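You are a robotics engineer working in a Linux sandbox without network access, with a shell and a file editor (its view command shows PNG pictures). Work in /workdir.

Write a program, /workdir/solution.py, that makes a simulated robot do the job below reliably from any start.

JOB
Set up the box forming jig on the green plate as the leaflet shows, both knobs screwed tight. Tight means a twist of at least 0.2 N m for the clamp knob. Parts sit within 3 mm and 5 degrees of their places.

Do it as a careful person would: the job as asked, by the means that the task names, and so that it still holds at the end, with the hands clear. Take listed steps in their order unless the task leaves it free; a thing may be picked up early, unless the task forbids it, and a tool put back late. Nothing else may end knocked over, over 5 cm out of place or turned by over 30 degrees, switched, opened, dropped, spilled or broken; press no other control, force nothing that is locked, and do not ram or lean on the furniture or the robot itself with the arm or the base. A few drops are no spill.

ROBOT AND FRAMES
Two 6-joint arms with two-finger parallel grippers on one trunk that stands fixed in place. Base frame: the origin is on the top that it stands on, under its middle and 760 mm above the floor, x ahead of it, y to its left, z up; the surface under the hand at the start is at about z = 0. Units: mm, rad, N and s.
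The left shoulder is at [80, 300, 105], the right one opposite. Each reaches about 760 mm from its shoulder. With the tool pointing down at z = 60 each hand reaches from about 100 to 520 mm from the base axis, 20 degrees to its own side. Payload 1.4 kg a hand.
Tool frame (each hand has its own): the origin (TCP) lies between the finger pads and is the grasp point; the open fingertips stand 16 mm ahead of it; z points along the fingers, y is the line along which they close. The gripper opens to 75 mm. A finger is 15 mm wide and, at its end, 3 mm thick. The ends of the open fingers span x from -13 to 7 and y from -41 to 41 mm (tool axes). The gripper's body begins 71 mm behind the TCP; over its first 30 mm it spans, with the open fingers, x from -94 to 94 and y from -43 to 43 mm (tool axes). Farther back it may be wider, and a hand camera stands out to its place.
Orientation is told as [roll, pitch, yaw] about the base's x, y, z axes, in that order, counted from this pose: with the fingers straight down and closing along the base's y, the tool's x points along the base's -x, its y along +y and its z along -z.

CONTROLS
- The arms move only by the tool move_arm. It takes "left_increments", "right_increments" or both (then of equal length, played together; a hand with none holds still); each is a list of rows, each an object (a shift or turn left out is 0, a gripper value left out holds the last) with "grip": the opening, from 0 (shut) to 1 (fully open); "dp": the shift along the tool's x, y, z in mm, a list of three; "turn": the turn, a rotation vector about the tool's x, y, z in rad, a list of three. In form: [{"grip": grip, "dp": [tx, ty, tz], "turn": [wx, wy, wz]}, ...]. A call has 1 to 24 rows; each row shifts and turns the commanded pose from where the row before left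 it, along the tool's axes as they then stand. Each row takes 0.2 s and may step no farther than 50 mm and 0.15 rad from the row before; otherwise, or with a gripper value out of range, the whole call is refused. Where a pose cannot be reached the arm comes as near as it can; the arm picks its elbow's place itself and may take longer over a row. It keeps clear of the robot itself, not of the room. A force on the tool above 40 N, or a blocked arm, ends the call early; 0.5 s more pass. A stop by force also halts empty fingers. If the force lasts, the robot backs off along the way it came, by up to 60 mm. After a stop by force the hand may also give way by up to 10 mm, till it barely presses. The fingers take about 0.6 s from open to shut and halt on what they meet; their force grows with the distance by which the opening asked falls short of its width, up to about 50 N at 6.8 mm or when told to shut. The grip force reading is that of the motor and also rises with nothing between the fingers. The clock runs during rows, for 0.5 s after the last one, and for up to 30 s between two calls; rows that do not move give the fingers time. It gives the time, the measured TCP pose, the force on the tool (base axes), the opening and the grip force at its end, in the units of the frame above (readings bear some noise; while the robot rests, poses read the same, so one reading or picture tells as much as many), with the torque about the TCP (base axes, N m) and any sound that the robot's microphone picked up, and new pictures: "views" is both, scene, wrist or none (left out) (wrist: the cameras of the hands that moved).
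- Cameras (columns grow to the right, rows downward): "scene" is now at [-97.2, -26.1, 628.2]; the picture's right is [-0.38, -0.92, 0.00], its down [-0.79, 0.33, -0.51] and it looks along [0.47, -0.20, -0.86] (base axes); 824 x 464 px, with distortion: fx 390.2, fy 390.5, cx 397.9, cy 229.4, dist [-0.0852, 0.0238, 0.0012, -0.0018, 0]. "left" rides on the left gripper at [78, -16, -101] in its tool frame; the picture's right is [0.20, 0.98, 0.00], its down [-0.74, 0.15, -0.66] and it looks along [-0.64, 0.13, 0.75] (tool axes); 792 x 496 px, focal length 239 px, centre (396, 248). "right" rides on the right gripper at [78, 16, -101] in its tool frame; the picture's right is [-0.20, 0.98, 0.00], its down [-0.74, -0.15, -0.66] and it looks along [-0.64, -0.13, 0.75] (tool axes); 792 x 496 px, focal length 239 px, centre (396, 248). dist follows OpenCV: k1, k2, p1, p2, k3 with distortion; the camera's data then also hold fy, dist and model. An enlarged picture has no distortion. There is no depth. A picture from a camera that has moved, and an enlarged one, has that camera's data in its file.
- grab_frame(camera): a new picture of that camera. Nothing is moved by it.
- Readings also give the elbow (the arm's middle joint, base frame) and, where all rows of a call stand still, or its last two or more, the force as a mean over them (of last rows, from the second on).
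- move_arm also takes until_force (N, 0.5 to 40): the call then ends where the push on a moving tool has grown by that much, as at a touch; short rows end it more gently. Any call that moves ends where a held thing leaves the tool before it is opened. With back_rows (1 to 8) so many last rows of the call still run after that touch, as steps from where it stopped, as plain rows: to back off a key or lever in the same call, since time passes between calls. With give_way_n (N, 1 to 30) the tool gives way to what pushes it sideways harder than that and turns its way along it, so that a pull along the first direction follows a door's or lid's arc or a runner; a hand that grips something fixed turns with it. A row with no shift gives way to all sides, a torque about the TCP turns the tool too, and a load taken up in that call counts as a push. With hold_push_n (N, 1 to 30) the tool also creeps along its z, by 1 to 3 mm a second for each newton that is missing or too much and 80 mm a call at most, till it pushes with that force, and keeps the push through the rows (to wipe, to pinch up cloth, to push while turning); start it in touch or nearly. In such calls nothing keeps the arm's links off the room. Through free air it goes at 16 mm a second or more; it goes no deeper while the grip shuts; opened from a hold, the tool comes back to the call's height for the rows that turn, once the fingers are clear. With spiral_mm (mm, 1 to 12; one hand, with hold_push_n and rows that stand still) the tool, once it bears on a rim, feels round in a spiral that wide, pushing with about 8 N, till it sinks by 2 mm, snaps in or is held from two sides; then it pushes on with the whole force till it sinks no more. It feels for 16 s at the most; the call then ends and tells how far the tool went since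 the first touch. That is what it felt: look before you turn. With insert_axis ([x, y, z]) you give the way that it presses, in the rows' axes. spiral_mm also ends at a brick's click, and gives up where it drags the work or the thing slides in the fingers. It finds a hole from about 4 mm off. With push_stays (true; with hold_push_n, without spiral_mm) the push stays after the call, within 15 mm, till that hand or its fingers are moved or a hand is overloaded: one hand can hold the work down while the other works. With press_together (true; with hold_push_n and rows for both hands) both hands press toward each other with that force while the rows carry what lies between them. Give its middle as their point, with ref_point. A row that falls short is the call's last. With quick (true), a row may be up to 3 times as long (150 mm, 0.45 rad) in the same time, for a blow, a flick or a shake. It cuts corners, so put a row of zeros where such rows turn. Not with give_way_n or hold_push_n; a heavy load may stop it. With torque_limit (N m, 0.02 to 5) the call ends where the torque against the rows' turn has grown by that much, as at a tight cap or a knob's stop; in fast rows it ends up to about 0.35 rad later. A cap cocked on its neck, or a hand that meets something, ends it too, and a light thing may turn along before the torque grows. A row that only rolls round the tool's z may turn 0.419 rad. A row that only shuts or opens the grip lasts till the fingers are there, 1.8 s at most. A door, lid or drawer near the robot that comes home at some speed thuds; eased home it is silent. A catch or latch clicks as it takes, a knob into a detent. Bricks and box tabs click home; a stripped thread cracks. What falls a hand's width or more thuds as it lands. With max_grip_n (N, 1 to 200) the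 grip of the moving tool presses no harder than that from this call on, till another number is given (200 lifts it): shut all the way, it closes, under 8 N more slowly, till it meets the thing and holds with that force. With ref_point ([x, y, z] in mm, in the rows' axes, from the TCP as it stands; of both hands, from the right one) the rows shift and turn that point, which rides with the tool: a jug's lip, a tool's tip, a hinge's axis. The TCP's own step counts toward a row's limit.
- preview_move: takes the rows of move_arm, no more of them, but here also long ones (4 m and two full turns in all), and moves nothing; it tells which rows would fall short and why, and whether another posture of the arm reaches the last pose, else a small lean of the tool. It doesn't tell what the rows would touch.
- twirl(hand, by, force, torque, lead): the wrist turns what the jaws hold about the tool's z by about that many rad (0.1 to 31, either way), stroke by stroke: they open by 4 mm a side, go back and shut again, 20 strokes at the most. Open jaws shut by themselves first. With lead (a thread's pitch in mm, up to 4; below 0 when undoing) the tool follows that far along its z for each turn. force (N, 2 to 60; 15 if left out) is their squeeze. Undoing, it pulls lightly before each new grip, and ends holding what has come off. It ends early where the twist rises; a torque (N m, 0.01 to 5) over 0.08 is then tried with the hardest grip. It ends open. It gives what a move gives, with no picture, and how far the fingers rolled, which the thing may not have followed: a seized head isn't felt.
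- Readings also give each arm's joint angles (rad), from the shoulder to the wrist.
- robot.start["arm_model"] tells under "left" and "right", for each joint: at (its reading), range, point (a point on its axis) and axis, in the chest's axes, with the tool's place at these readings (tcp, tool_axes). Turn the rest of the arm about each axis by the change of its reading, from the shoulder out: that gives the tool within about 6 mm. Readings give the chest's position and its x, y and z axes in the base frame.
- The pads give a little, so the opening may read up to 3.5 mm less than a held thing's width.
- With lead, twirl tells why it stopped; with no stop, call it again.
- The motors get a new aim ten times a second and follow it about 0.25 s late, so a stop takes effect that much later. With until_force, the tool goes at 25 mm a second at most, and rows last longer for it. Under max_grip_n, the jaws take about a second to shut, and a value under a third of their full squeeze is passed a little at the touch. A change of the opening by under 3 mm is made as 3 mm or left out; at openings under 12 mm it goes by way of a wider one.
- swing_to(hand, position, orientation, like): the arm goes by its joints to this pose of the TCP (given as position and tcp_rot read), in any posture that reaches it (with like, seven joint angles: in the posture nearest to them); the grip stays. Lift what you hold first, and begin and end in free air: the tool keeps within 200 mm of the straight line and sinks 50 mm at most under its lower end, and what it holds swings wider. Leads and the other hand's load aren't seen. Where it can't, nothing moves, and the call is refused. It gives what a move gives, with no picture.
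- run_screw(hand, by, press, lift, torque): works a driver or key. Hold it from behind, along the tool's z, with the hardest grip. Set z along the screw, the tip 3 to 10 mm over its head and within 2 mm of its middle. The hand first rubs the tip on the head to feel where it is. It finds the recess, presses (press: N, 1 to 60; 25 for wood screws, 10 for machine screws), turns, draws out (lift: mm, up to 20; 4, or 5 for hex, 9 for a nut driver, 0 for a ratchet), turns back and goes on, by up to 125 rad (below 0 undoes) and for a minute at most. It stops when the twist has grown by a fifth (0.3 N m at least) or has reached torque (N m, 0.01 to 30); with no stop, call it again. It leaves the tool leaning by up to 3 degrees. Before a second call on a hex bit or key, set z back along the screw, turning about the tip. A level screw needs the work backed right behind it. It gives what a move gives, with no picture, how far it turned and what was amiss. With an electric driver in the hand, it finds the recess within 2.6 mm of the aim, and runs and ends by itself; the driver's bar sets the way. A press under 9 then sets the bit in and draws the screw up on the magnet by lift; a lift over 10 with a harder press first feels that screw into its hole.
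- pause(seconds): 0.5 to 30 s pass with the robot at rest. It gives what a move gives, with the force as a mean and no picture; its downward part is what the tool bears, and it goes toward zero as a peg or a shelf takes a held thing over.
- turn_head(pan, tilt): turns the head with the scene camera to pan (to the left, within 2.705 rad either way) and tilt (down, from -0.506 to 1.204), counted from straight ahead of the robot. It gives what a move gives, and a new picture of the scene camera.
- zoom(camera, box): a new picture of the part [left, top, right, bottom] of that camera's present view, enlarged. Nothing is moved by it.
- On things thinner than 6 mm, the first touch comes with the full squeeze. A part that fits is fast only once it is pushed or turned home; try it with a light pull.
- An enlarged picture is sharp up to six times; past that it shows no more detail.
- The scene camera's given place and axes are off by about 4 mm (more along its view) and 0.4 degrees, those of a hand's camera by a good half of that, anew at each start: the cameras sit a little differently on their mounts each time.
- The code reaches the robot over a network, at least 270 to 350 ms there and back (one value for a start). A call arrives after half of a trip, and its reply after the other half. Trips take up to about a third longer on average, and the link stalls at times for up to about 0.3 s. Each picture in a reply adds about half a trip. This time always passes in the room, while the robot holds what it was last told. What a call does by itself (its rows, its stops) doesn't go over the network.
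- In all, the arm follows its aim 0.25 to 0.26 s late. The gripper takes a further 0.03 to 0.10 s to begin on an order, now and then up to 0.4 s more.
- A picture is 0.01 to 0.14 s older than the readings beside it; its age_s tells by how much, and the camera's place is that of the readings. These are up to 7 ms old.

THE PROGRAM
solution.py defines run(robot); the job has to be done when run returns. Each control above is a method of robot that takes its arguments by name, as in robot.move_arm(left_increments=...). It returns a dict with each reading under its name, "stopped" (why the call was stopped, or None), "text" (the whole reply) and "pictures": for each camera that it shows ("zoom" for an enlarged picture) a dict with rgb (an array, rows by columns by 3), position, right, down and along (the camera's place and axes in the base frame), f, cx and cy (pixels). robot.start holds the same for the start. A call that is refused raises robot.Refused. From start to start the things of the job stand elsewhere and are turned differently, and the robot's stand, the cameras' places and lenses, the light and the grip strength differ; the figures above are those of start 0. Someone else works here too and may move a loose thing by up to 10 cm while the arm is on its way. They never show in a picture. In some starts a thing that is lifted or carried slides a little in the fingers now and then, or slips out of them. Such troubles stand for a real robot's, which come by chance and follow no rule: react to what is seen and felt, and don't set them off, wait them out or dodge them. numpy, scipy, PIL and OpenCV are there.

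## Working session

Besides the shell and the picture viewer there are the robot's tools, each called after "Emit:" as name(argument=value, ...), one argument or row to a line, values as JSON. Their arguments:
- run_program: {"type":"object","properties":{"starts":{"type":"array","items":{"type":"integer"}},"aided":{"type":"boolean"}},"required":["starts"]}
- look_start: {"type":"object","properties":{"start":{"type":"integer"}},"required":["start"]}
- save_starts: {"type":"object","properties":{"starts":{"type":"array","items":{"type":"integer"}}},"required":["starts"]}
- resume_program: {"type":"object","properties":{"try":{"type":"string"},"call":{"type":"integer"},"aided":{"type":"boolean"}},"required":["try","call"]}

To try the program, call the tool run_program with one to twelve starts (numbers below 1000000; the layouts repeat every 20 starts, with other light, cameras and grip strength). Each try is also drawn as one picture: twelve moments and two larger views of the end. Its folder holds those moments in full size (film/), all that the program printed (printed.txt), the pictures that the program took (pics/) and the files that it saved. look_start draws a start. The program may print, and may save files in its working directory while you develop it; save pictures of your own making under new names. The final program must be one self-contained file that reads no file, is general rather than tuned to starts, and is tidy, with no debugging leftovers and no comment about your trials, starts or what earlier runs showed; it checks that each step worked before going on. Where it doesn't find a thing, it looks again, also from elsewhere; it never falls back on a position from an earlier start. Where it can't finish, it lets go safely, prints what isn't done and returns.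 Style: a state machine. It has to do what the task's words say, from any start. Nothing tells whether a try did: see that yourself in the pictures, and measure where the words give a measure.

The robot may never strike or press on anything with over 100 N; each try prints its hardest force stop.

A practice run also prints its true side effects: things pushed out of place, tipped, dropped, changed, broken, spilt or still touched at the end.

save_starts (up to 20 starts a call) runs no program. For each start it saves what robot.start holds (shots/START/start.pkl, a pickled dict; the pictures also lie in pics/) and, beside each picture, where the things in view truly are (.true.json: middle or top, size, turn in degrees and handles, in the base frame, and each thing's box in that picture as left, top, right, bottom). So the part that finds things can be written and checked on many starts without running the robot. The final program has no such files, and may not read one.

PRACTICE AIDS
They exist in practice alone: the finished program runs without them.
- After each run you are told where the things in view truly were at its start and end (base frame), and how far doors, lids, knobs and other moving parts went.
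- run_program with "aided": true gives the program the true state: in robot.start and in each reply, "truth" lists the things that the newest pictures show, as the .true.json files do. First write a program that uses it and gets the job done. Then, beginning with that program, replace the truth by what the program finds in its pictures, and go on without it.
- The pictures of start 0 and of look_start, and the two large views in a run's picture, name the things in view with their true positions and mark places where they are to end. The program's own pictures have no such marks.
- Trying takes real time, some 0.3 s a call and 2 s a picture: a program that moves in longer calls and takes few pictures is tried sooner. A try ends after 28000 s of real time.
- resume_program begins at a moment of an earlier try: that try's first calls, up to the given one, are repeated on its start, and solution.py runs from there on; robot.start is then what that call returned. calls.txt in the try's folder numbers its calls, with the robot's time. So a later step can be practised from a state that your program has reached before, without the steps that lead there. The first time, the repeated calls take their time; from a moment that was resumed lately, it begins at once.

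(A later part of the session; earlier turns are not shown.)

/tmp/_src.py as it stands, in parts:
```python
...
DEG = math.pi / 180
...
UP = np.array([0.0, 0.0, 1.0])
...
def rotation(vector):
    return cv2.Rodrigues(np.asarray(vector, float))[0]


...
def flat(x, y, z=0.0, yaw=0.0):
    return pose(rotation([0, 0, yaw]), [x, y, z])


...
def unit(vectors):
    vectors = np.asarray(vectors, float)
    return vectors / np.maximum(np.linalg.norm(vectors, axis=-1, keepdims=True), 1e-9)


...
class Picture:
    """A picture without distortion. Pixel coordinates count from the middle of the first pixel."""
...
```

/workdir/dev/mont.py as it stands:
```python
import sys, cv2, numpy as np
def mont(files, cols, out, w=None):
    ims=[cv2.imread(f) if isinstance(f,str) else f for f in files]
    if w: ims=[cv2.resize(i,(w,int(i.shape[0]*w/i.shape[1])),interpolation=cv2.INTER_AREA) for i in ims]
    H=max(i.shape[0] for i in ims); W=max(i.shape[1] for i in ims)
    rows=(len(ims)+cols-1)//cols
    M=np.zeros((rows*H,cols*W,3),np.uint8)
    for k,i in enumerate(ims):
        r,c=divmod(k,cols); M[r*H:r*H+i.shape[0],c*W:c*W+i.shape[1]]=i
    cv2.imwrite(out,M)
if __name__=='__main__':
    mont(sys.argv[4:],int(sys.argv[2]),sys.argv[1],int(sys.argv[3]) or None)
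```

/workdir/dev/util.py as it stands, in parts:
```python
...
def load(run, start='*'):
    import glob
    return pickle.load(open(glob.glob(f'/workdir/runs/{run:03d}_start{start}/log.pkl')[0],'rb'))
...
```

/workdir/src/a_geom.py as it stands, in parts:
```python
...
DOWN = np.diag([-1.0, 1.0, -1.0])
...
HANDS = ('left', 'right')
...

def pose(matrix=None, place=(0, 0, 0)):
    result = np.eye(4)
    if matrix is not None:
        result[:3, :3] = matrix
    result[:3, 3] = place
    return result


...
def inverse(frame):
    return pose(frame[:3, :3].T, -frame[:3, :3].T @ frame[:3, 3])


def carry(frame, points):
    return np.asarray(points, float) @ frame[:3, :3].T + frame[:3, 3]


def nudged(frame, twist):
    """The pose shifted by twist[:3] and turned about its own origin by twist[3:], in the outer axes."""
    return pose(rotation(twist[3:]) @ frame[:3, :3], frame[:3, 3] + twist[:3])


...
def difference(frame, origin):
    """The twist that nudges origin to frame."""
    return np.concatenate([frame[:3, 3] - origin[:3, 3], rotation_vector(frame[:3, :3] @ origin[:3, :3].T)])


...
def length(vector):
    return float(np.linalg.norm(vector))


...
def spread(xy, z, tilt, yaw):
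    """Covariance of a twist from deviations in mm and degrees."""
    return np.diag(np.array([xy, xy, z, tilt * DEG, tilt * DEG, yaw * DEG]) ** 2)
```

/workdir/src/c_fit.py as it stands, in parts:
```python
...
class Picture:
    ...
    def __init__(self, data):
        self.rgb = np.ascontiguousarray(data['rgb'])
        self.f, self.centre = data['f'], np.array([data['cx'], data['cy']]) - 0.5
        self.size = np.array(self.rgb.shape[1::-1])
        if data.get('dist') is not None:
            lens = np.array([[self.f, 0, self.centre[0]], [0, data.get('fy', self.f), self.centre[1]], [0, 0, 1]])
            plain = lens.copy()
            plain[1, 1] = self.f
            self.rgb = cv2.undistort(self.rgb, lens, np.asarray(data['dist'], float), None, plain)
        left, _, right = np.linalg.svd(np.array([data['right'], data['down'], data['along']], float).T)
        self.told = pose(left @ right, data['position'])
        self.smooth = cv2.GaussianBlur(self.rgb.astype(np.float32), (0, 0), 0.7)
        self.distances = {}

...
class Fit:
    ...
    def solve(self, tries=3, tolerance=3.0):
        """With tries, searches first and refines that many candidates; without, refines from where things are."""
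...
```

View /workdir/out/a.png

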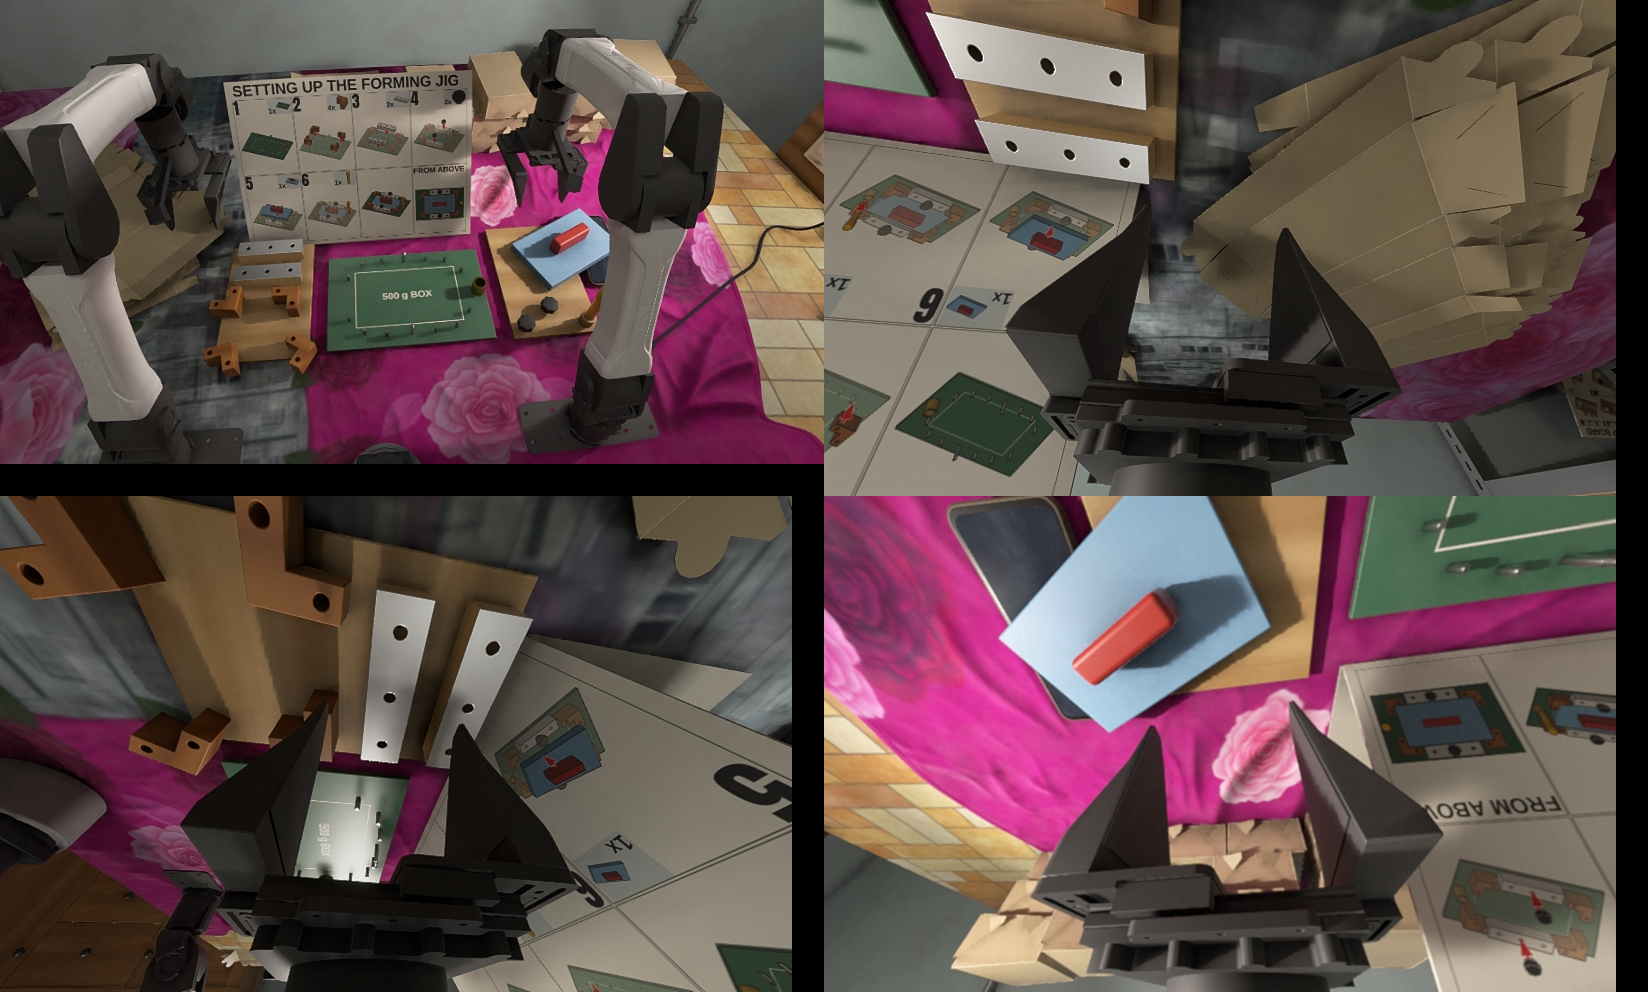

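```bash
cd /workdir/dev; python - <<'EOF'
from geo import *
from scipy.optimize import least_squares
L=load(4,1)
d=L[0][2]['pictures']['scene']; pic=Picture(d)
K=np.array([[d['f'],0,d['cx']-.5],[0,d['fy'],d['cy']-.5],[0,0,1]])
def ray(uv,d=d,K=K,pic=pic):
    n=cv2.undistortPoints(np.array([[uv]],float),K,np.array(d['dist'],float))[0,0]
    return pic.told[:3,:3]@np.r_[n,1]
o=pic.told[:3,3]; print(o)
def at(uv,z): r=ray(uv); return o+r*(z-o[2])/r[2]
BR=at((471,233),2); B2=at((300,243),2); print(BR,B2)
u=unit(B2-BR)
def res(p):
    w,h,lean=p; n=np.cross(u,UP); up=UP*math.cos(lean)+n*math.sin(lean)
    out=[]
    for X,uv in((BR+up*h,(472,70)),(BR+up*h+u*w,(222,82))):
        out+=list(np.cross(unit(X-o),unit(ray(uv))))
    return out
s=least_squares(res,[400,250,0.6]); print(s.x[:2],s.x[2]/DEG,s.cost)
d=pickle.load(open('../shots/0/start.pkl','rb'))['pictures']['scene']; pic=Picture(d); K=np.array([[d['f'],0,d['cx']-.5],[0,d['fy'],d['cy']-.5],[0,0,1]]); o=pic.told[:3,3]
for uv in((650,20),(690,55),(740,115),(760,170),(620,30),(375,158)):
    r=ray(uv,d,K,pic); print(uv,(o+r*(0-o[2])/r[2]).round(),(o+r*(80-o[2])/r[2]).round())
for s in range(20):
    d=pickle.load(open(f'../shots/{s}/start.pkl','rb')); print(s,d['pictures']['scene']['position'],round(d['pictures']['scene']['f']),d['head pan, tilt'],d['left_position'],d['right_position'])
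EOF
python - <<'EOF'
import sys; sys.path.insert(0,'/workdir/dev')
from mont import mont
mont([f'/workdir/shots/{s}/pics/000_scene.png' for s in range(20)],4,'/workdir/out/a.png',500)
EOF
```

```text
[-83.3  -7.1 639.2]
[ 412.11793167 -196.70608246    2.        ] [418.09283126 133.21087029   2.        ]
[433.08617619 299.81956346] 33.31239991432121 6.954886282455431e-07
(650, 20) [  626. -1146.     0.] [  534. -1003.    80.]
(690, 55) [  452. -1133.     0.] [ 382. -992.   80.]
(740, 115) [  224. -1073.     0.] [ 183. -939.   80.]
(760, 170) [  78. -971.    0.] [  56. -851.   80.]
(620, 30) [  615. -1018.     0.] [ 524. -892.   80.]
(375, 158) [ 424. -192.    0.] [ 358. -171.   80.]
0 [-97.2 -26.1 628.2] 390 [-0.394, 1.037] [398.6, 296.9, 117.8] [396.6, -296.8, 123.6]
1 [-83.3  -7.1 639.2] 421 [-0.093, 0.885] [397.1, 297.3, 113.3] [397.9, -297.4, 120.2]
2 [-105.7  -34.4  624.5] 426 [-0.564, 1.093] [394.8, 296.4, 113.0] [397.7, -297.1, 119.2]
3 [-94.6  -7.1 626. ] 416 [-0.108, 1.068] [397.5, 297.2, 110.8] [398.3, -297.2, 119.1]
4 [-99.7  10.3 621.8] 348 [0.168, 1.136] [398.1, 297.2, 105.8] [398.1, -296.3, 118.7]
5 [-95.2 -26.  630.3] 372 [-0.382, 1.007] [397.0, 297.0, 112.9] [398.1, -296.9, 119.8]
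6 [-91.  -10.  630.1] 408 [-0.143, 1.009] [396.7, 297.4, 116.6] [398.0, -297.3, 120.6]
7 [-97.7 -14.6 624.4] 368 [-0.23, 1.096] [399.2, 296.7, 118.3] [193.6, -625.2, 120.2]
8 [-94.8 -28.4 631.6] 358 [-0.41, 0.988] [396.4, 297.1, 113.9] [186.6, -628.0, 120.3]
9 [-87.1 -11.2 634.7] 429 [-0.152, 0.944] [396.5, 297.2, 116.3] [397.5, -296.7, 121.6]
10 [-96.3 -26.5 629.3] 404 [-0.394, 1.021] [398.4, 297.6, 119.7] [396.1, -297.6, 122.4]
11 [-96.6 -36.5 633.9] 360 [-0.522, 0.955] [397.1, 296.7, 104.3] [397.8, -297.4, 120.4]
12 [-94.7  -8.3 626. ] 355 [-0.126, 1.07] [398.0, 296.8, 112.6] [397.8, -297.0, 119.5]
13 [-99.1 -25.9 626.4] 371 [-0.403, 1.063] [395.9, 296.8, 112.8] [397.5, -297.2, 119.6]
14 [-95.5 -15.7 626.6] 338 [-0.237, 1.059] [399.0, 297.0, 119.1] [397.4, -297.2, 121.2]
15 [-99.2 -40.4 633.7] 404 [-0.586, 0.956] [397.2, 297.1, 113.8] [398.1, -297.2, 120.3]
16 [-91.6 -17.  630.8] 400 [-0.244, 0.998] [398.6, 297.5, 115.6] [397.3, -296.8, 120.9]
17 [-90.5 -13.7 631.2] 371 [-0.195, 0.993] [398.8, 299.0, 117.0] [398.3, -297.2, 119.5]
18 [-103.3  -37.4  628.1] 367 [-0.583, 1.038] [397.5, 297.0, 112.7] [398.1, -297.4, 119.8]
19 [-82.1 -13.4 642. ] 374 [-0.171, 0.85] [397.1, 297.4, 113.3] [397.4, -297.3, 120.3]
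```

View /workdir/out/a.png

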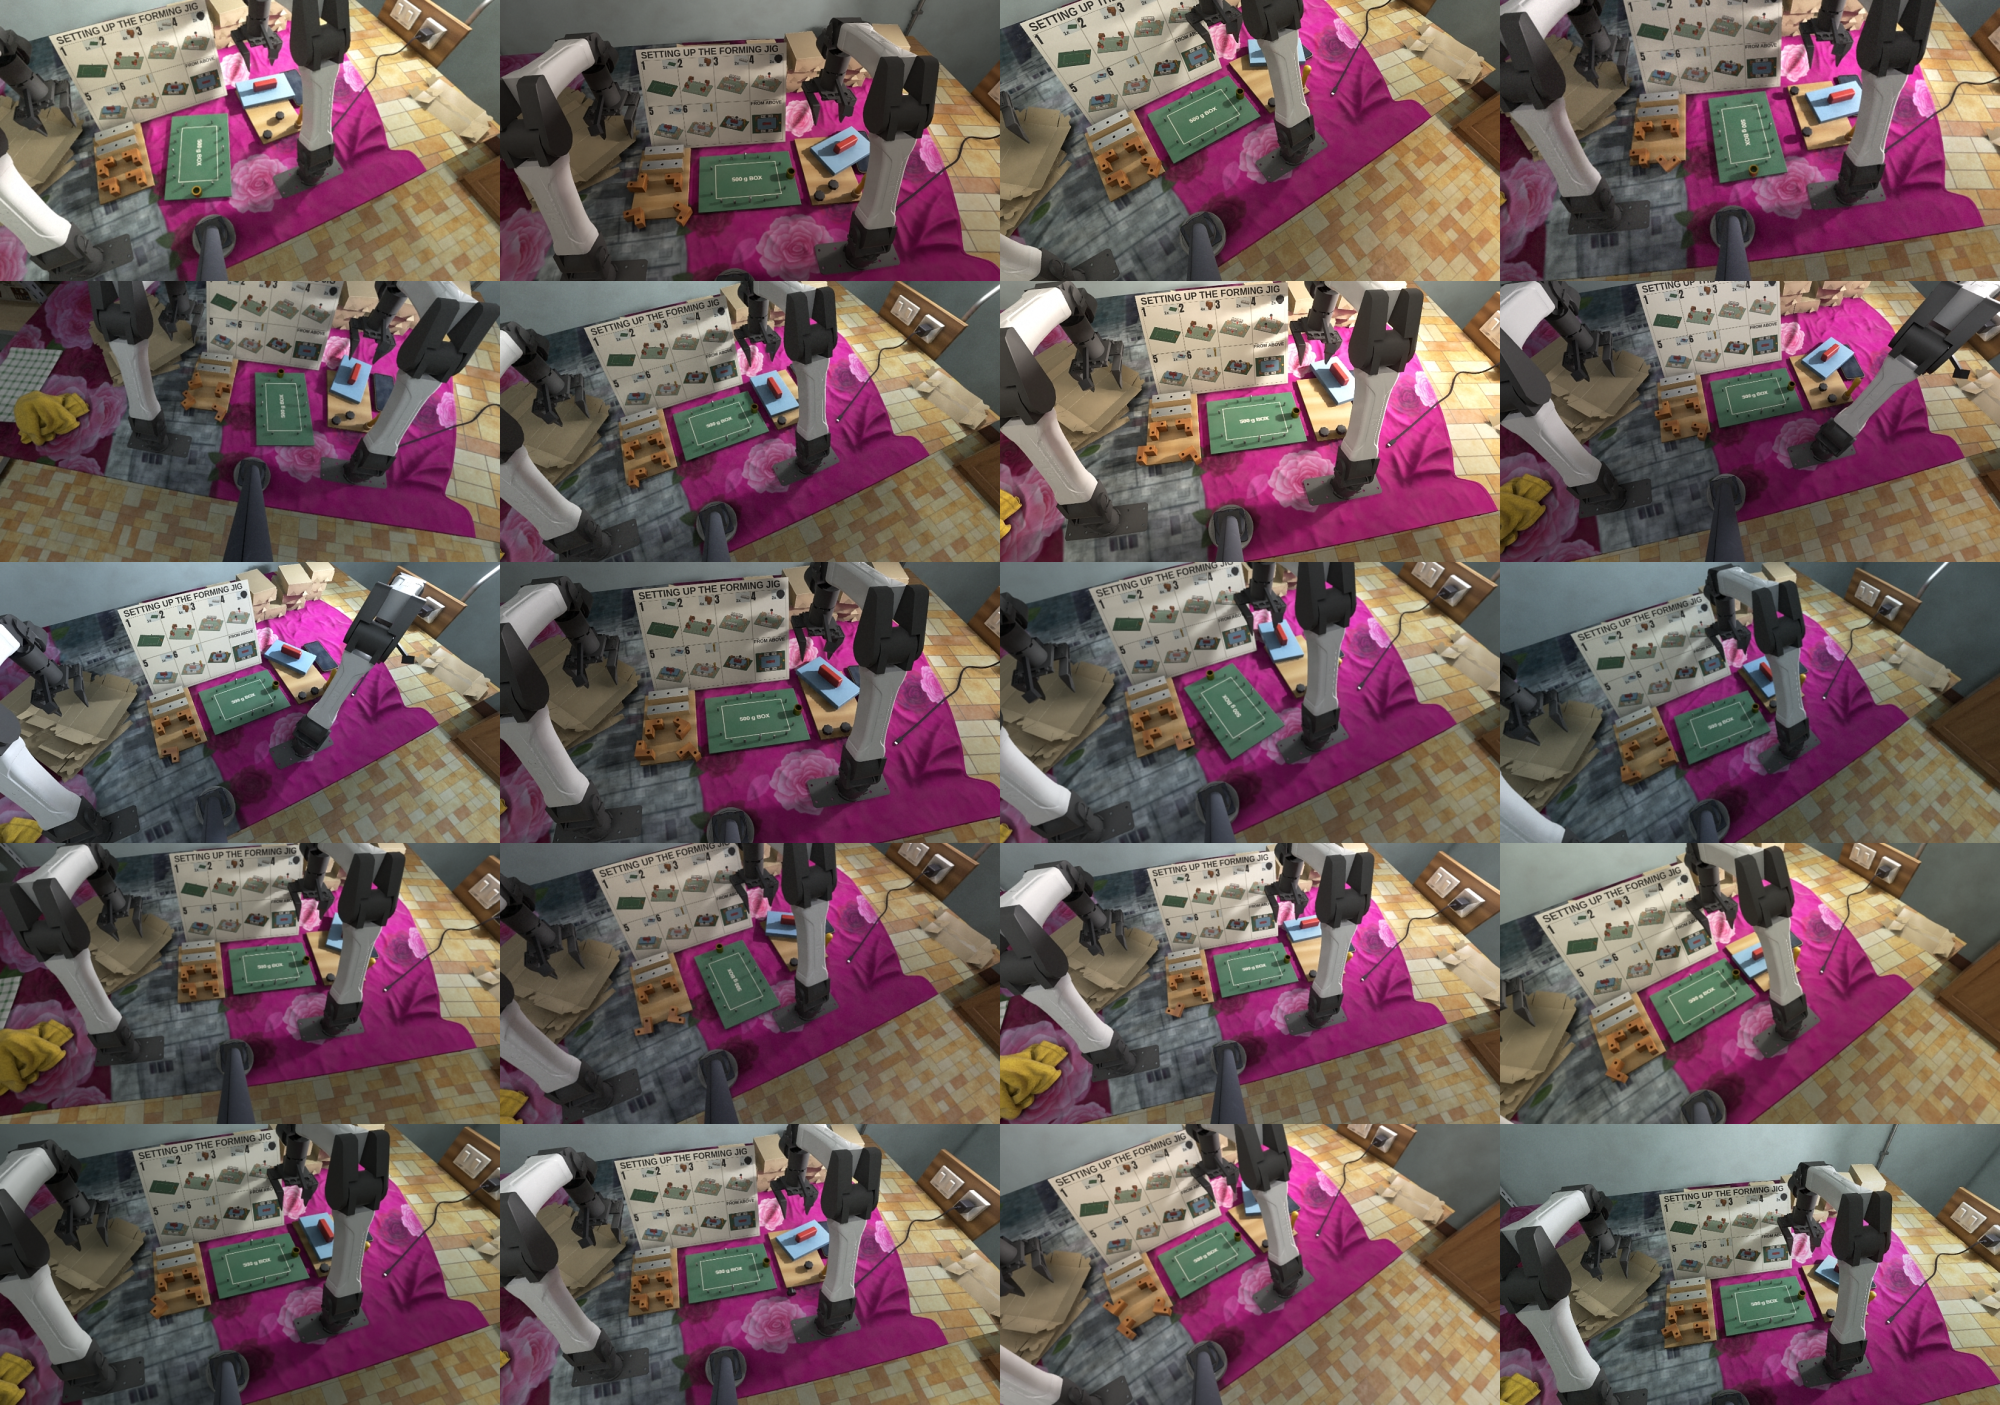

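```bash
cd /workdir/dev; cat > e4.py <<'EOF'
from geo import *
L=load(4,1)
ims=[]
for i in range(65,77):
    n,k,r=L[i]
    if n=='zoom': ims.append(r['pictures']['zoom']['rgb'][...,::-1]); print(i,k)
ims=[np.clip((i/255.)**0.6*255,0,255).astype(np.uint8) for i in ims]
mont(ims,2,'/workdir/out/a.png')
EOF
python e4.py
```

```text
67 {'camera': 'scene', 'box': [242.33632268555613, 144.99683051282602, 571.9363226855562, 330.59683051282605]}
69 {'camera': 'left', 'box': [396.0, 248.0, 792.0, 496.0]}
72 {'camera': 'scene', 'box': [242.33632268555613, 144.99683051282602, 571.9363226855562, 330.59683051282605]}
74 {'camera': 'left', 'box': [396.0, 248.0, 792.0, 496.0]}
```

View /workdir/out/a.png

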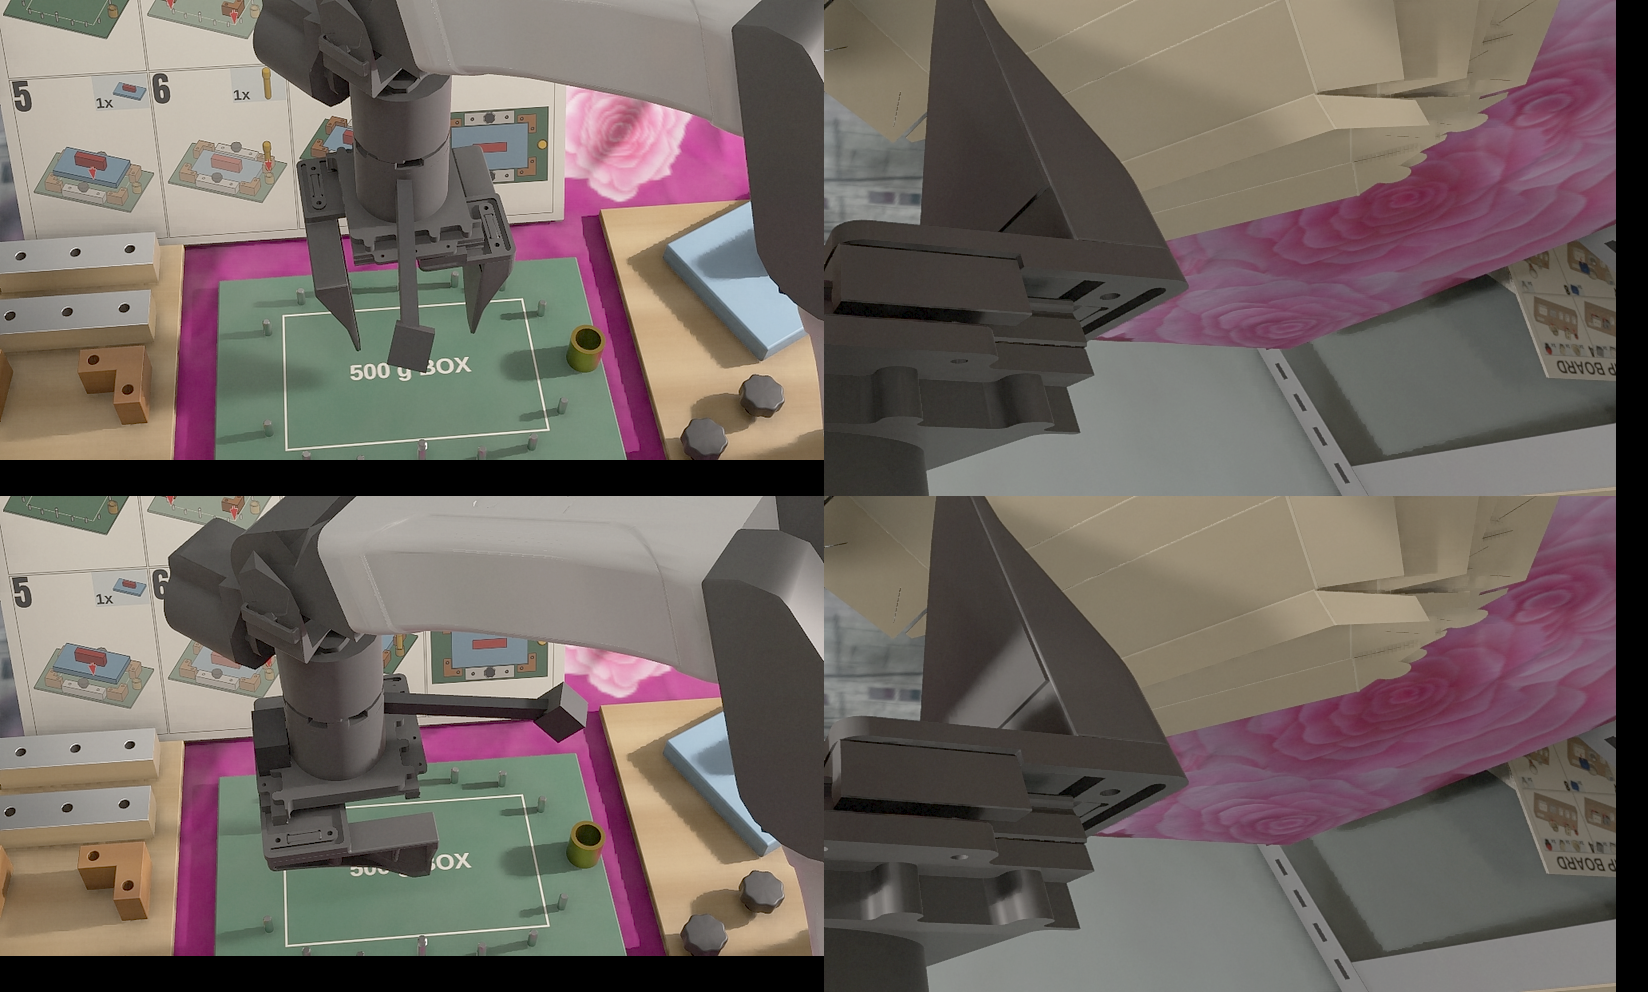

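```bash
cd /workdir; cp src/d_arm.py dev/old_arm.py; cat > src/d_arm.py <<'EOF'
# ---------------------------------------------------------------- arms

def spins(axis, angles):
    """Poses turned about the x, y or z axis (0, 1 or 2) by each of the angles."""
    result = np.tile(np.eye(4), np.shape(angles) + (1, 1))
    i, j = (axis + 1) % 3, (axis + 2) % 3
    result[..., i, i] = result[..., j, j] = np.cos(angles)
    result[..., j, i], result[..., i, j] = np.sin(angles), -np.sin(angles)
    return result


class Chain:
    """Kinematics of one arm, for many poses at once. The arm's plane is written as radius + i height."""

    def __init__(self, start, hand):
        model, used = start['arm_model'][hand], [0, 1, 3, 4, 5, 6]
        chest = pose(np.array(start['chest axes']).T, start['chest position'])
        points = carry(chest, np.array(model['point'])[used])
        axes = unit(np.array(model['axis'])[used] @ chest[:3, :3].T)
        tool = chest @ pose(upright(np.array(model['tool_axes']).T), model['tcp'])
        centre = points[5] + axes[5] * ((points[4] - points[5]) @ axes[5])
        wrist = pose(upright(np.column_stack([axes[4], np.cross(axes[5], axes[4]), axes[5]])), centre)
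        self.foot, self.hand = points[0] * [1, 1, 0], inverse(wrist) @ tool
        radial = unit((centre - self.foot) * [1, 1, 0])
        self.shoulder, elbow, end, centre = (complex((p - self.foot) @ radial, p[2]) for p in (*points[1:4], centre))
        self.upper, self.fore = abs(elbow - self.shoulder), abs(end - elbow)
        self.stub = (centre - end) * np.exp(1j * math.atan2(-axes[4, 2], axes[4] @ radial))
        zero = np.array(model['at'])[used] - self.angles(tool)
        self.low, self.high = np.array(model['range'])[used].T - zero

    def angles(self, frames):
        """Joint angles, counted from the stretched arm; not a number where a pose is too far away."""
        wrist = frames @ inverse(self.hand)
        x, y, z = np.moveaxis(wrist[..., :3, 3] - self.foot, -1, 0)
        bearing = np.arctan2(y, x)
        turn = spins(2, -bearing) @ wrist
        pitch = np.arctan2(turn[..., 0, 2], turn[..., 2, 2])
        reach = np.hypot(x, y) + 1j * z - self.stub * np.exp(-1j * pitch) - self.shoulder
        cosine = (self.upper ** 2 + abs(reach) ** 2 - self.fore ** 2) / (2 * self.upper * abs(reach))
        upper = np.angle(reach) + np.arccos(np.clip(cosine, -1, 1))
        fore = np.angle(reach - self.upper * np.exp(1j * upper))
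        result = np.stack([-bearing, -upper, upper - fore, pitch + fore, -np.arcsin(np.clip(turn[..., 1, 2], -1, 1)),
                           np.arctan2(turn[..., 1, 0], turn[..., 1, 1])], -1)
        return np.where(np.abs(cosine)[..., None] < 1, result, np.nan)

    def frames(self, angles):
        upper, fore, pitch = np.moveaxis(np.cumsum(angles[..., 1:4], -1), -1, 0)
        centre = self.shoulder + self.upper * np.exp(-1j * upper) + self.fore * np.exp(-1j * fore) \
            + self.stub * np.exp(-1j * pitch)
        wrist = spins(1, pitch) @ spins(0, angles[..., 4]) @ spins(2, angles[..., 5])
        wrist[..., 0, 3], wrist[..., 2, 3] = centre.real, centre.imag
        return pose(None, self.foot) @ spins(2, -angles[..., 0]) @ wrist @ self.hand

    def slack(self, angles):
        """How far the joints are from their nearest limit, or the elbow from being straight."""
        room = np.minimum(angles - self.low, self.high - angles).min(-1)
        return np.nan_to_num(np.minimum(room, angles[..., 2] - 0.3), nan=-1.0)


class Calibration:
    """Where a hand truly is: a Kalman filter on the errors of the arm's foot, its joints and its camera's mount."""
    NOISE = spread(0.6, 0.4, 0.12, 0.15)

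    def __init__(self, chain, mount):
        self.chain, self.mount = chain, mount
        self.errors = np.zeros(18)
        self.doubt = np.diag(np.array([15, 15, 8, DEG, 1.3 * DEG, DEG] + [1.5 * DEG] * 3 + [2.5 * DEG] * 3
                                      + [1.5, 1.5, 2.0] + [0.3 * DEG] * 3) ** 2)

    def foot(self, errors):
        foot = pose(None, self.chain.foot)
        return nudged(foot, errors[:6]) @ inverse(foot)

    def hand(self, angles, errors=None):
        errors = self.errors if errors is None else errors
        return self.foot(errors) @ self.chain.frames(angles + errors[6:12])

    def camera(self, angles, errors=None):
        errors = self.errors if errors is None else errors
        return self.hand(angles, errors) @ nudged(self.mount, errors[12:])

    def angles(self, frames):
        """The motor angles that truly bring the hand to these poses."""
        return self.chain.angles(inverse(self.foot(self.errors)) @ frames) - self.errors[6:12]

    def rates(self, model, angles):
        here = model(angles)
        return np.column_stack([difference(model(angles, self.errors + step), here) / 1e-4
                                for step in np.eye(18) * 1e-4])

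    def camera_doubt(self, angles):
        rates = self.rates(self.camera, angles)
        return rates @ self.doubt @ rates.T + 4 * self.NOISE

    def learn(self, model, angles, seen, noise):
        """Takes in that the hand or the camera (model) was seen at this pose."""
        before = self.errors
        for _ in range(3):
            rates = self.rates(model, angles)
            gain = self.doubt @ rates.T @ np.linalg.inv(rates @ self.doubt @ rates.T + noise + self.NOISE)
            self.errors = before + gain @ (difference(seen, model(angles)) + rates @ (self.errors - before))
        self.doubt = self.doubt - gain @ rates @ self.doubt
        self.doubt = (self.doubt + self.doubt.T) / 2


def read_pose(reply, hand):
    return pose(Rotation.from_euler('xyz', reply[hand + '_tcp_rot']).as_matrix() @ DOWN, reply[hand + '_position'])
EOF
python - <<'EOF'
p='/workdir/src/a_geom.py'; s=open(p).read()
s=s.replace('''def pose(matrix=None''','''def upright(matrix):
    """The rotation nearest to a matrix of rounded numbers."""
    left, _, right = np.linalg.svd(np.asarray(matrix, float))
    return left @ right


def pose(matrix=None''')
open(p,'w').write(s)
p='/workdir/src/c_fit.py'; s=open(p).read()
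s=s.replace('''        left, _, right = np.linalg.svd(np.array([data['right'], data['down'], data['along']], float).T)
        self.told = pose(left @ right, data['position'])
''','''        self.told = pose(upright(np.transpose([data['right'], data['down'], data['along']])), data['position'])
''')
open(p,'w').write(s)
EOF
cd dev; cat > e5.py <<'EOF'
from geo import *
np.set_printoptions(linewidth=200,suppress=True)
D=pickle.load(open('cams.pkl','rb'))
for st,d in D.items():
    for h in HANDS:
        rows=[r for r in d['rows'] if r['h']==h]
        if len(rows)<8: continue
        ch=Chain(d['start'],h); mount=inverse(rows[0]['read'])@rows[0]['told']
        c=Calibration(ch,mount)
        T0=read_pose(d['start'],h); q0=ch.angles(T0)
        c.learn(c.hand,q0,T0,spread(7,7,4,4))
        out=[]
        for r in rows:
            q=ch.angles(r['read']); assert np.abs(ch.frames(q)-r['read']).max()<1e-6
            e=difference(r['true'],c.camera(q)); m=e@np.linalg.solve(c.camera_doubt(q)+r['cov'],e)
            out.append(f'{length(e[:3]):.1f}/{length(e[3:])/DEG:.1f}({m:.0f})')
            c.learn(c.camera,q,r['true'],r['cov'])
        print(st,h,' '.join(out[:12]))
        e=difference(c.hand(q0),T0)
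        print('     home err',e[:3].round(1),(e[3:]/DEG).round(1),'mount',c.errors[12:15].round(1),np.sqrt(np.diag(c.doubt))[12:15].round(1), 'jdiff',(q-ch.low-(r['q'][[0,1,3,4,5,6]]-np.array(d['start']['arm_model'][h]['range'])[[0,1,3,4,5,6],0])).round(3))
print(ch.low.round(2),ch.high.round(2),q0.round(2),ch.hand.round(1),ch.upper,ch.fore,ch.stub,ch.shoulder)
EOF
python e5.py
```

```text
1 left 9.7/3.1(2) 2.7/0.6(2) 0.7/0.4(1) 0.8/0.4(2) 1.6/0.2(2) 0.8/0.1(1) 0.4/0.1(0) 0.7/0.2(1) 1.5/0.2(2) 0.6/0.2(0) 0.5/0.1(0) 1.0/0.2(1)
     home err [-0.5  1.8 -1.2] [ 0.3 -0.5 -2.9] mount [0.2 0.9 0.1] [0.2 0.6 1.9] jdiff [ 0.001 -0.001  0.001 -0.    -0.     0.001]
1 right 10.1/4.1(4) 0.4/0.2(0) 1.9/0.2(2) 1.7/0.1(1) 0.7/0.2(0) 0.4/0.2(1) 1.2/0.2(1) 1.8/0.3(2) 0.6/0.1(1) 1.3/0.2(2) 0.5/0.2(1) 0.1/0.3(1)
     home err [-0.1 -1.4 -5.1] [-0.2  0.4  4. ] mount [-0.1 -1.1  1. ] [0.2 0.6 1.9] jdiff [ 0.185 -0.     0.001 -0.001 -0.001  0.   ]
4 left 15.6/5.0(5) 2.3/0.0(1) 1.1/0.3(1) 1.8/0.3(3) 1.8/0.4(3) 0.9/0.2(1) 0.6/0.2(1) 0.2/0.3(1) 2.0/0.3(3) 1.1/0.2(1) 1.2/0.2(1) 1.3/0.2(1)
     home err [-2.1  1.9 -0.4] [2.4 2.1 2.4] mount [ 0.7 -0.7  0.4] [0.3 0.6 1.9] jdiff [ 0.001 -0.001  0.001  0.     0.     0.001]
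4 right 13.5/4.7(5) 1.5/0.2(1) 0.3/0.2(0) 1.1/0.3(1) 0.6/0.1(0) 1.1/0.3(1) 1.5/0.3(2) 0.7/0.5(3) 0.9/0.4(1) 1.4/0.1(1) 0.5/0.2(1) 0.5/0.2(1)
     home err [0.8 0.3 0.8] [ 1.   4.1 -1.3] mount [-1.   0.3  0.3] [0.3 0.6 1.9] jdiff [-1.213 -0.001 -0.    -0.    -0.001 -0.001]
5 left 7.1/1.8(1) 3.0/0.4(2) 2.9/0.6(3) 0.9/0.3(1) 2.2/0.2(3) 1.4/0.2(2) 1.4/0.1(1) 1.8/0.3(3) 1.2/0.4(4) 0.9/0.4(2) 1.0/0.1(1) 1.5/0.3(3)
     home err [ 0.1  1.4 -1. ] [ 0.8 -0.4  0.3] mount [-0.2 -0.2  0.2] [0.2 0.6 1.9] jdiff [ 0.     0.001 -0.    -0.001 -0.     0.   ]
5 right 5.6/2.9(2) 1.6/0.2(2) 1.3/0.3(1) 0.8/0.1(0) 1.6/0.3(2) 1.2/0.2(1) 1.0/0.2(1) 0.6/0.1(0) 0.7/0.3(1) 0.3/0.1(0) 1.3/0.1(1) 1.0/0.2(1)
     home err [0.2 1.1 0. ] [ 0.5  1.7 -2. ] mount [-1.5  0.3  0.2] [0.3 0.6 1.9] jdiff [-0.919 -0.001  0.001 -0.002 -0.     0.   ]
12 right 4.2/2.1(1) 2.2/0.8(2) 1.7/0.1(2) 1.8/0.2(2) 1.2/0.4(3) 2.1/0.6(6) 0.9/0.5(3) 0.7/0.2(1) 0.4/0.3(2) 0.6/0.5(3) 1.2/0.3(2) 0.8/0.2(1)
     home err [-0.1 -1.3  2.8] [-1.4  2.1 -0.6] mount [ 1.1 -1.2  0. ] [0.3 0.6 1.9] jdiff [-1.146 -0.003  0.002 -0.001  0.001  0.001]
[-2.6  -3.11 -0.21 -6.01 -1.54 -2.06] [ 3.01  0.49  2.81 -2.94  1.54  2.05] [-0.01 -1.11  1.05 -3.05 -0.   -0.  ] [[  1.   -0.   -0.   43.9]
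 [  0.    1.   -0.    0.2]
 [  0.    0.    1.  166.3]
 [  0.    0.    0.    1. ]] 264.0388674125646 252.2578596009553 (0.04009301318867298+74.09142451860512j) (20.000236802807244+104.9j)
```

```bash
cd /workdir/dev; python - <<'EOF'
from geo import *
np.set_printoptions(linewidth=200,suppress=True,precision=2)
for s in (0,1,7,12):
    d=pickle.load(open(f'../shots/{s}/start.pkl','rb'))
    for h in HANDS:
        m=d['arm_model'][h]; print(s,h,np.array(m['axis']).ravel(),np.array(m['at']),np.array(m['range'])[0])
D=pickle.load(open('cams.pkl','rb'))
for s in D:
    for h in HANDS:
        m=D[s]['start']['arm_model'][h]; print(s,h,np.array(m['axis']).ravel(),np.array(m['at']))
EOF
```

```text
0 left [ 0.    0.   -1.    0.01  1.    0.    0.    0.    0.    0.01  1.    0.    0.01  1.    0.    1.   -0.01 -0.02  0.02  0.    1.  ] [0.01 0.45 0.   1.3  1.41 1.57 0.01] [-2.58  3.02]
0 right [ 0.    0.    1.   -0.01  1.    0.    0.    0.    0.   -0.01  1.    0.   -0.01  1.    0.   -1.   -0.01  0.03 -0.03  0.   -1.  ] [0.01 0.46 0.   1.27 1.44 1.57 0.01] [-2.58  3.02]
1 left [ 0.    0.   -1.    0.01  1.    0.    0.    0.    0.    0.01  1.    0.    0.01  1.    0.    1.   -0.01 -0.02  0.02  0.    1.  ] [0.01 0.45 0.   1.32 1.39 1.57 0.01] [-2.58  3.02]
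1 right [ 0.    0.    1.   -0.01  1.    0.    0.    0.    0.   -0.01  1.    0.   -0.01  1.    0.   -1.   -0.01  0.03 -0.03  0.   -1.  ] [0.01 0.46 0.   1.28 1.43 1.57 0.01] [-2.58  3.02]
7 left [ 0.    0.   -1.    0.01  1.    0.    0.    0.    0.    0.01  1.    0.    0.01  1.    0.    1.   -0.01 -0.01  0.01  0.    1.  ] [0.01 0.45 0.   1.3  1.41 1.57 0.01] [-2.58  3.02]
7 right [ 0.    0.    1.    0.88  0.48  0.    0.    0.    0.    0.88  0.48  0.    0.88  0.48  0.   -0.48  0.88 -0.01 -0.   -0.01 -1.  ] [-1.07  0.37  0.    1.4   1.36  1.58 -1.06] [-2.58  3.02]
12 left [ 0.    0.   -1.    0.01  1.    0.    0.    0.    0.    0.01  1.    0.    0.01  1.    0.    1.   -0.01 -0.02  0.02  0.    1.  ] [0.01 0.45 0.   1.33 1.39 1.57 0.01] [-2.58  3.02]
12 right [ 0.    0.    1.   -0.01  1.    0.    0.    0.    0.   -0.01  1.    0.   -0.01  1.    0.   -1.   -0.01  0.03 -0.03  0.   -1.  ] [0.01 0.46 0.   1.29 1.43 1.57 0.01] [-2.58  3.02]
1 left [ 0.    0.   -1.    0.01  1.    0.    0.    0.    0.    0.01  1.    0.    0.01  1.    0.    1.   -0.01 -0.02  0.02  0.    1.  ] [0.01 0.45 0.   1.32 1.39 1.57 0.01]
1 right [ 0.    0.    1.   -0.01  1.    0.    0.    0.    0.   -0.01  1.    0.   -0.01  1.    0.   -1.   -0.01  0.03 -0.03  0.   -1.  ] [0.01 0.46 0.   1.28 1.43 1.57 0.01]
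4 left [ 0.    0.   -1.    0.01  1.    0.    0.    0.    0.    0.01  1.    0.    0.01  1.    0.    1.   -0.01 -0.02  0.02  0.    1.  ] [0.01 0.45 0.   1.36 1.36 1.57 0.01]
4 right [ 0.    0.    1.   -0.01  1.    0.    0.    0.    0.   -0.01  1.    0.   -0.01  1.    0.   -1.   -0.01  0.03 -0.03  0.01 -1.  ] [0.01 0.46 0.   1.28 1.43 1.56 0.  ]
5 left [ 0.    0.   -1.    0.01  1.    0.    0.    0.    0.    0.01  1.    0.    0.01  1.    0.    1.   -0.01 -0.02  0.02  0.    1.  ] [0.01 0.45 0.   1.33 1.39 1.57 0.01]
5 right [ 0.    0.    1.   -0.01  1.    0.    0.    0.    0.   -0.01  1.    0.   -0.01  1.    0.   -1.   -0.01  0.03 -0.03  0.   -1.  ] [0.01 0.46 0.   1.28 1.43 1.57 0.01]
12 left [ 0.    0.   -1.    0.01  1.    0.    0.    0.    0.    0.01  1.    0.    0.01  1.    0.    1.   -0.01 -0.02  0.02  0.    1.  ] [0.01 0.45 0.   1.33 1.39 1.57 0.01]
12 right [ 0.    0.    1.   -0.01  1.    0.    0.    0.    0.   -0.01  1.    0.   -0.01  1.    0.   -1.   -0.01  0.03 -0.03  0.   -1.  ] [0.01 0.46 0.   1.29 1.43 1.57 0.01]
```

```bash
cd /workdir; python - <<'EOF'
p='/workdir/src/d_arm.py'; s=open(p).read()
s=s.replace('''        tool = chest @ pose(upright(np.array(model['tool_axes']).T), model['tcp'])
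''','''        signs = np.where([1, 0, 0, 0, 1, 1], -np.sign(axes[0, 2]), 1)
        axes *= signs[:, None]
        tool = chest @ pose(upright(np.array(model['tool_axes']).T), model['tcp'])
''')
s=s.replace('''        zero = np.array(model['at'])[used] - self.angles(tool)
        self.low, self.high = np.array(model['range'])[used].T - zero
''','''        limits = (np.array(model['range'])[used].T - np.array(model['at'])[used]) * signs + self.angles(tool)
        self.low, self.high = np.sort(limits, 0)
''')
open(p,'w').write(s)
EOF
cd dev; python e5.py | tail -8; python - <<'EOF'
from geo import *
np.set_printoptions(linewidth=200,suppress=True,precision=2)
d=pickle.load(open(f'../shots/0/start.pkl','rb')); ch=Chain(d,'left')
# reachable wrist radius range vs height and pitch
for pitch in (30,15,0,-15,-30,-45):
  out=[]
  for z in (20,60,100,120,135,150,180,220):
    r=np.arange(60,700,2.); T=np.array([flat(60+x,300,z)@pose(rotation([0,pitch*DEG,0]))@pose(DOWN) for x in r])
    ok=ch.slack(ch.angles(T))>0.03
    e=np.flatnonzero(np.diff(np.r_[0,ok,0])); out.append(f'z{z}:'+','.join(f'{60+2*a}-{60+2*b}' for a,b in e.reshape(-1,2)))
  print(pitch,' '.join(out))
EOF
```

```text
5 right 5.6/2.9(2) 1.6/0.2(2) 1.3/0.3(1) 0.8/0.1(0) 1.6/0.3(2) 1.2/0.2(1) 1.0/0.2(1) 0.6/0.1(0) 0.7/0.3(1) 0.3/0.1(0) 1.3/0.1(1) 1.0/0.2(1)
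     home err [0.2 1.1 0. ] [ 0.5  1.7 -2. ] mount [-1.5  0.3  0.2] [0.3 0.6 1.9] jdiff [-0.496 -0.001  0.001 -0.002 -0.004 -3.142]
12 right 4.2/2.1(1) 2.2/0.8(2) 1.7/0.1(2) 1.8/0.2(2) 1.2/0.4(3) 2.1/0.6(6) 0.9/0.5(3) 0.7/0.2(1) 0.4/0.3(2) 0.6/0.5(3) 1.2/0.3(2) 0.8/0.2(1)
     home err [-0.1 -1.3  2.8] [-1.4  2.1 -0.6] mount [ 1.1 -1.2  0. ] [0.3 0.6 1.9] jdiff [-0.722 -0.003  0.002 -0.001  0.002 -1.017]
[-3.02 -3.11 -0.21 -2.87 -1.54 -2.05] [2.58 0.49 2.81 0.21 1.54 2.06] [-0.01 -1.11  1.05  0.1   0.    0.  ] [[  -1.     0.     0.   -43.9]
 [   0.     1.    -0.     0.2]
 [  -0.    -0.    -1.  -166.3]
 [   0.     0.     0.     1. ]] 264.0388674125646 252.2578596009553 (-0.04009301318866143-74.09142451860512j) (20.000236802807244+104.9j)
30 z20:60-286 z60:60-234 z100: z120: z135: z150: z180: z220:
15 z20:60-380 z60:60-342 z100:60-282 z120:110-226 z135: z150: z180: z220:
0 z20:60-462 z60:60-442 z100:60-408 z120:68-384 z135:90-362 z150:118-332 z180: z220:
-15 z20:60-524 z60:60-510 z100:60-490 z120:60-480 z135:64-470 z150:78-460 z180:112-426 z220:190-348
-30 z20:60-592 z60:60-578 z100:60-560 z120:60-550 z135:60-540 z150:60-532 z180:74-510 z220:106-478
-45 z20:128-656 z60:106-644 z100:88-630 z120:88-620 z135:88-614 z150:88-606 z180:88-588 z220:88-560
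```

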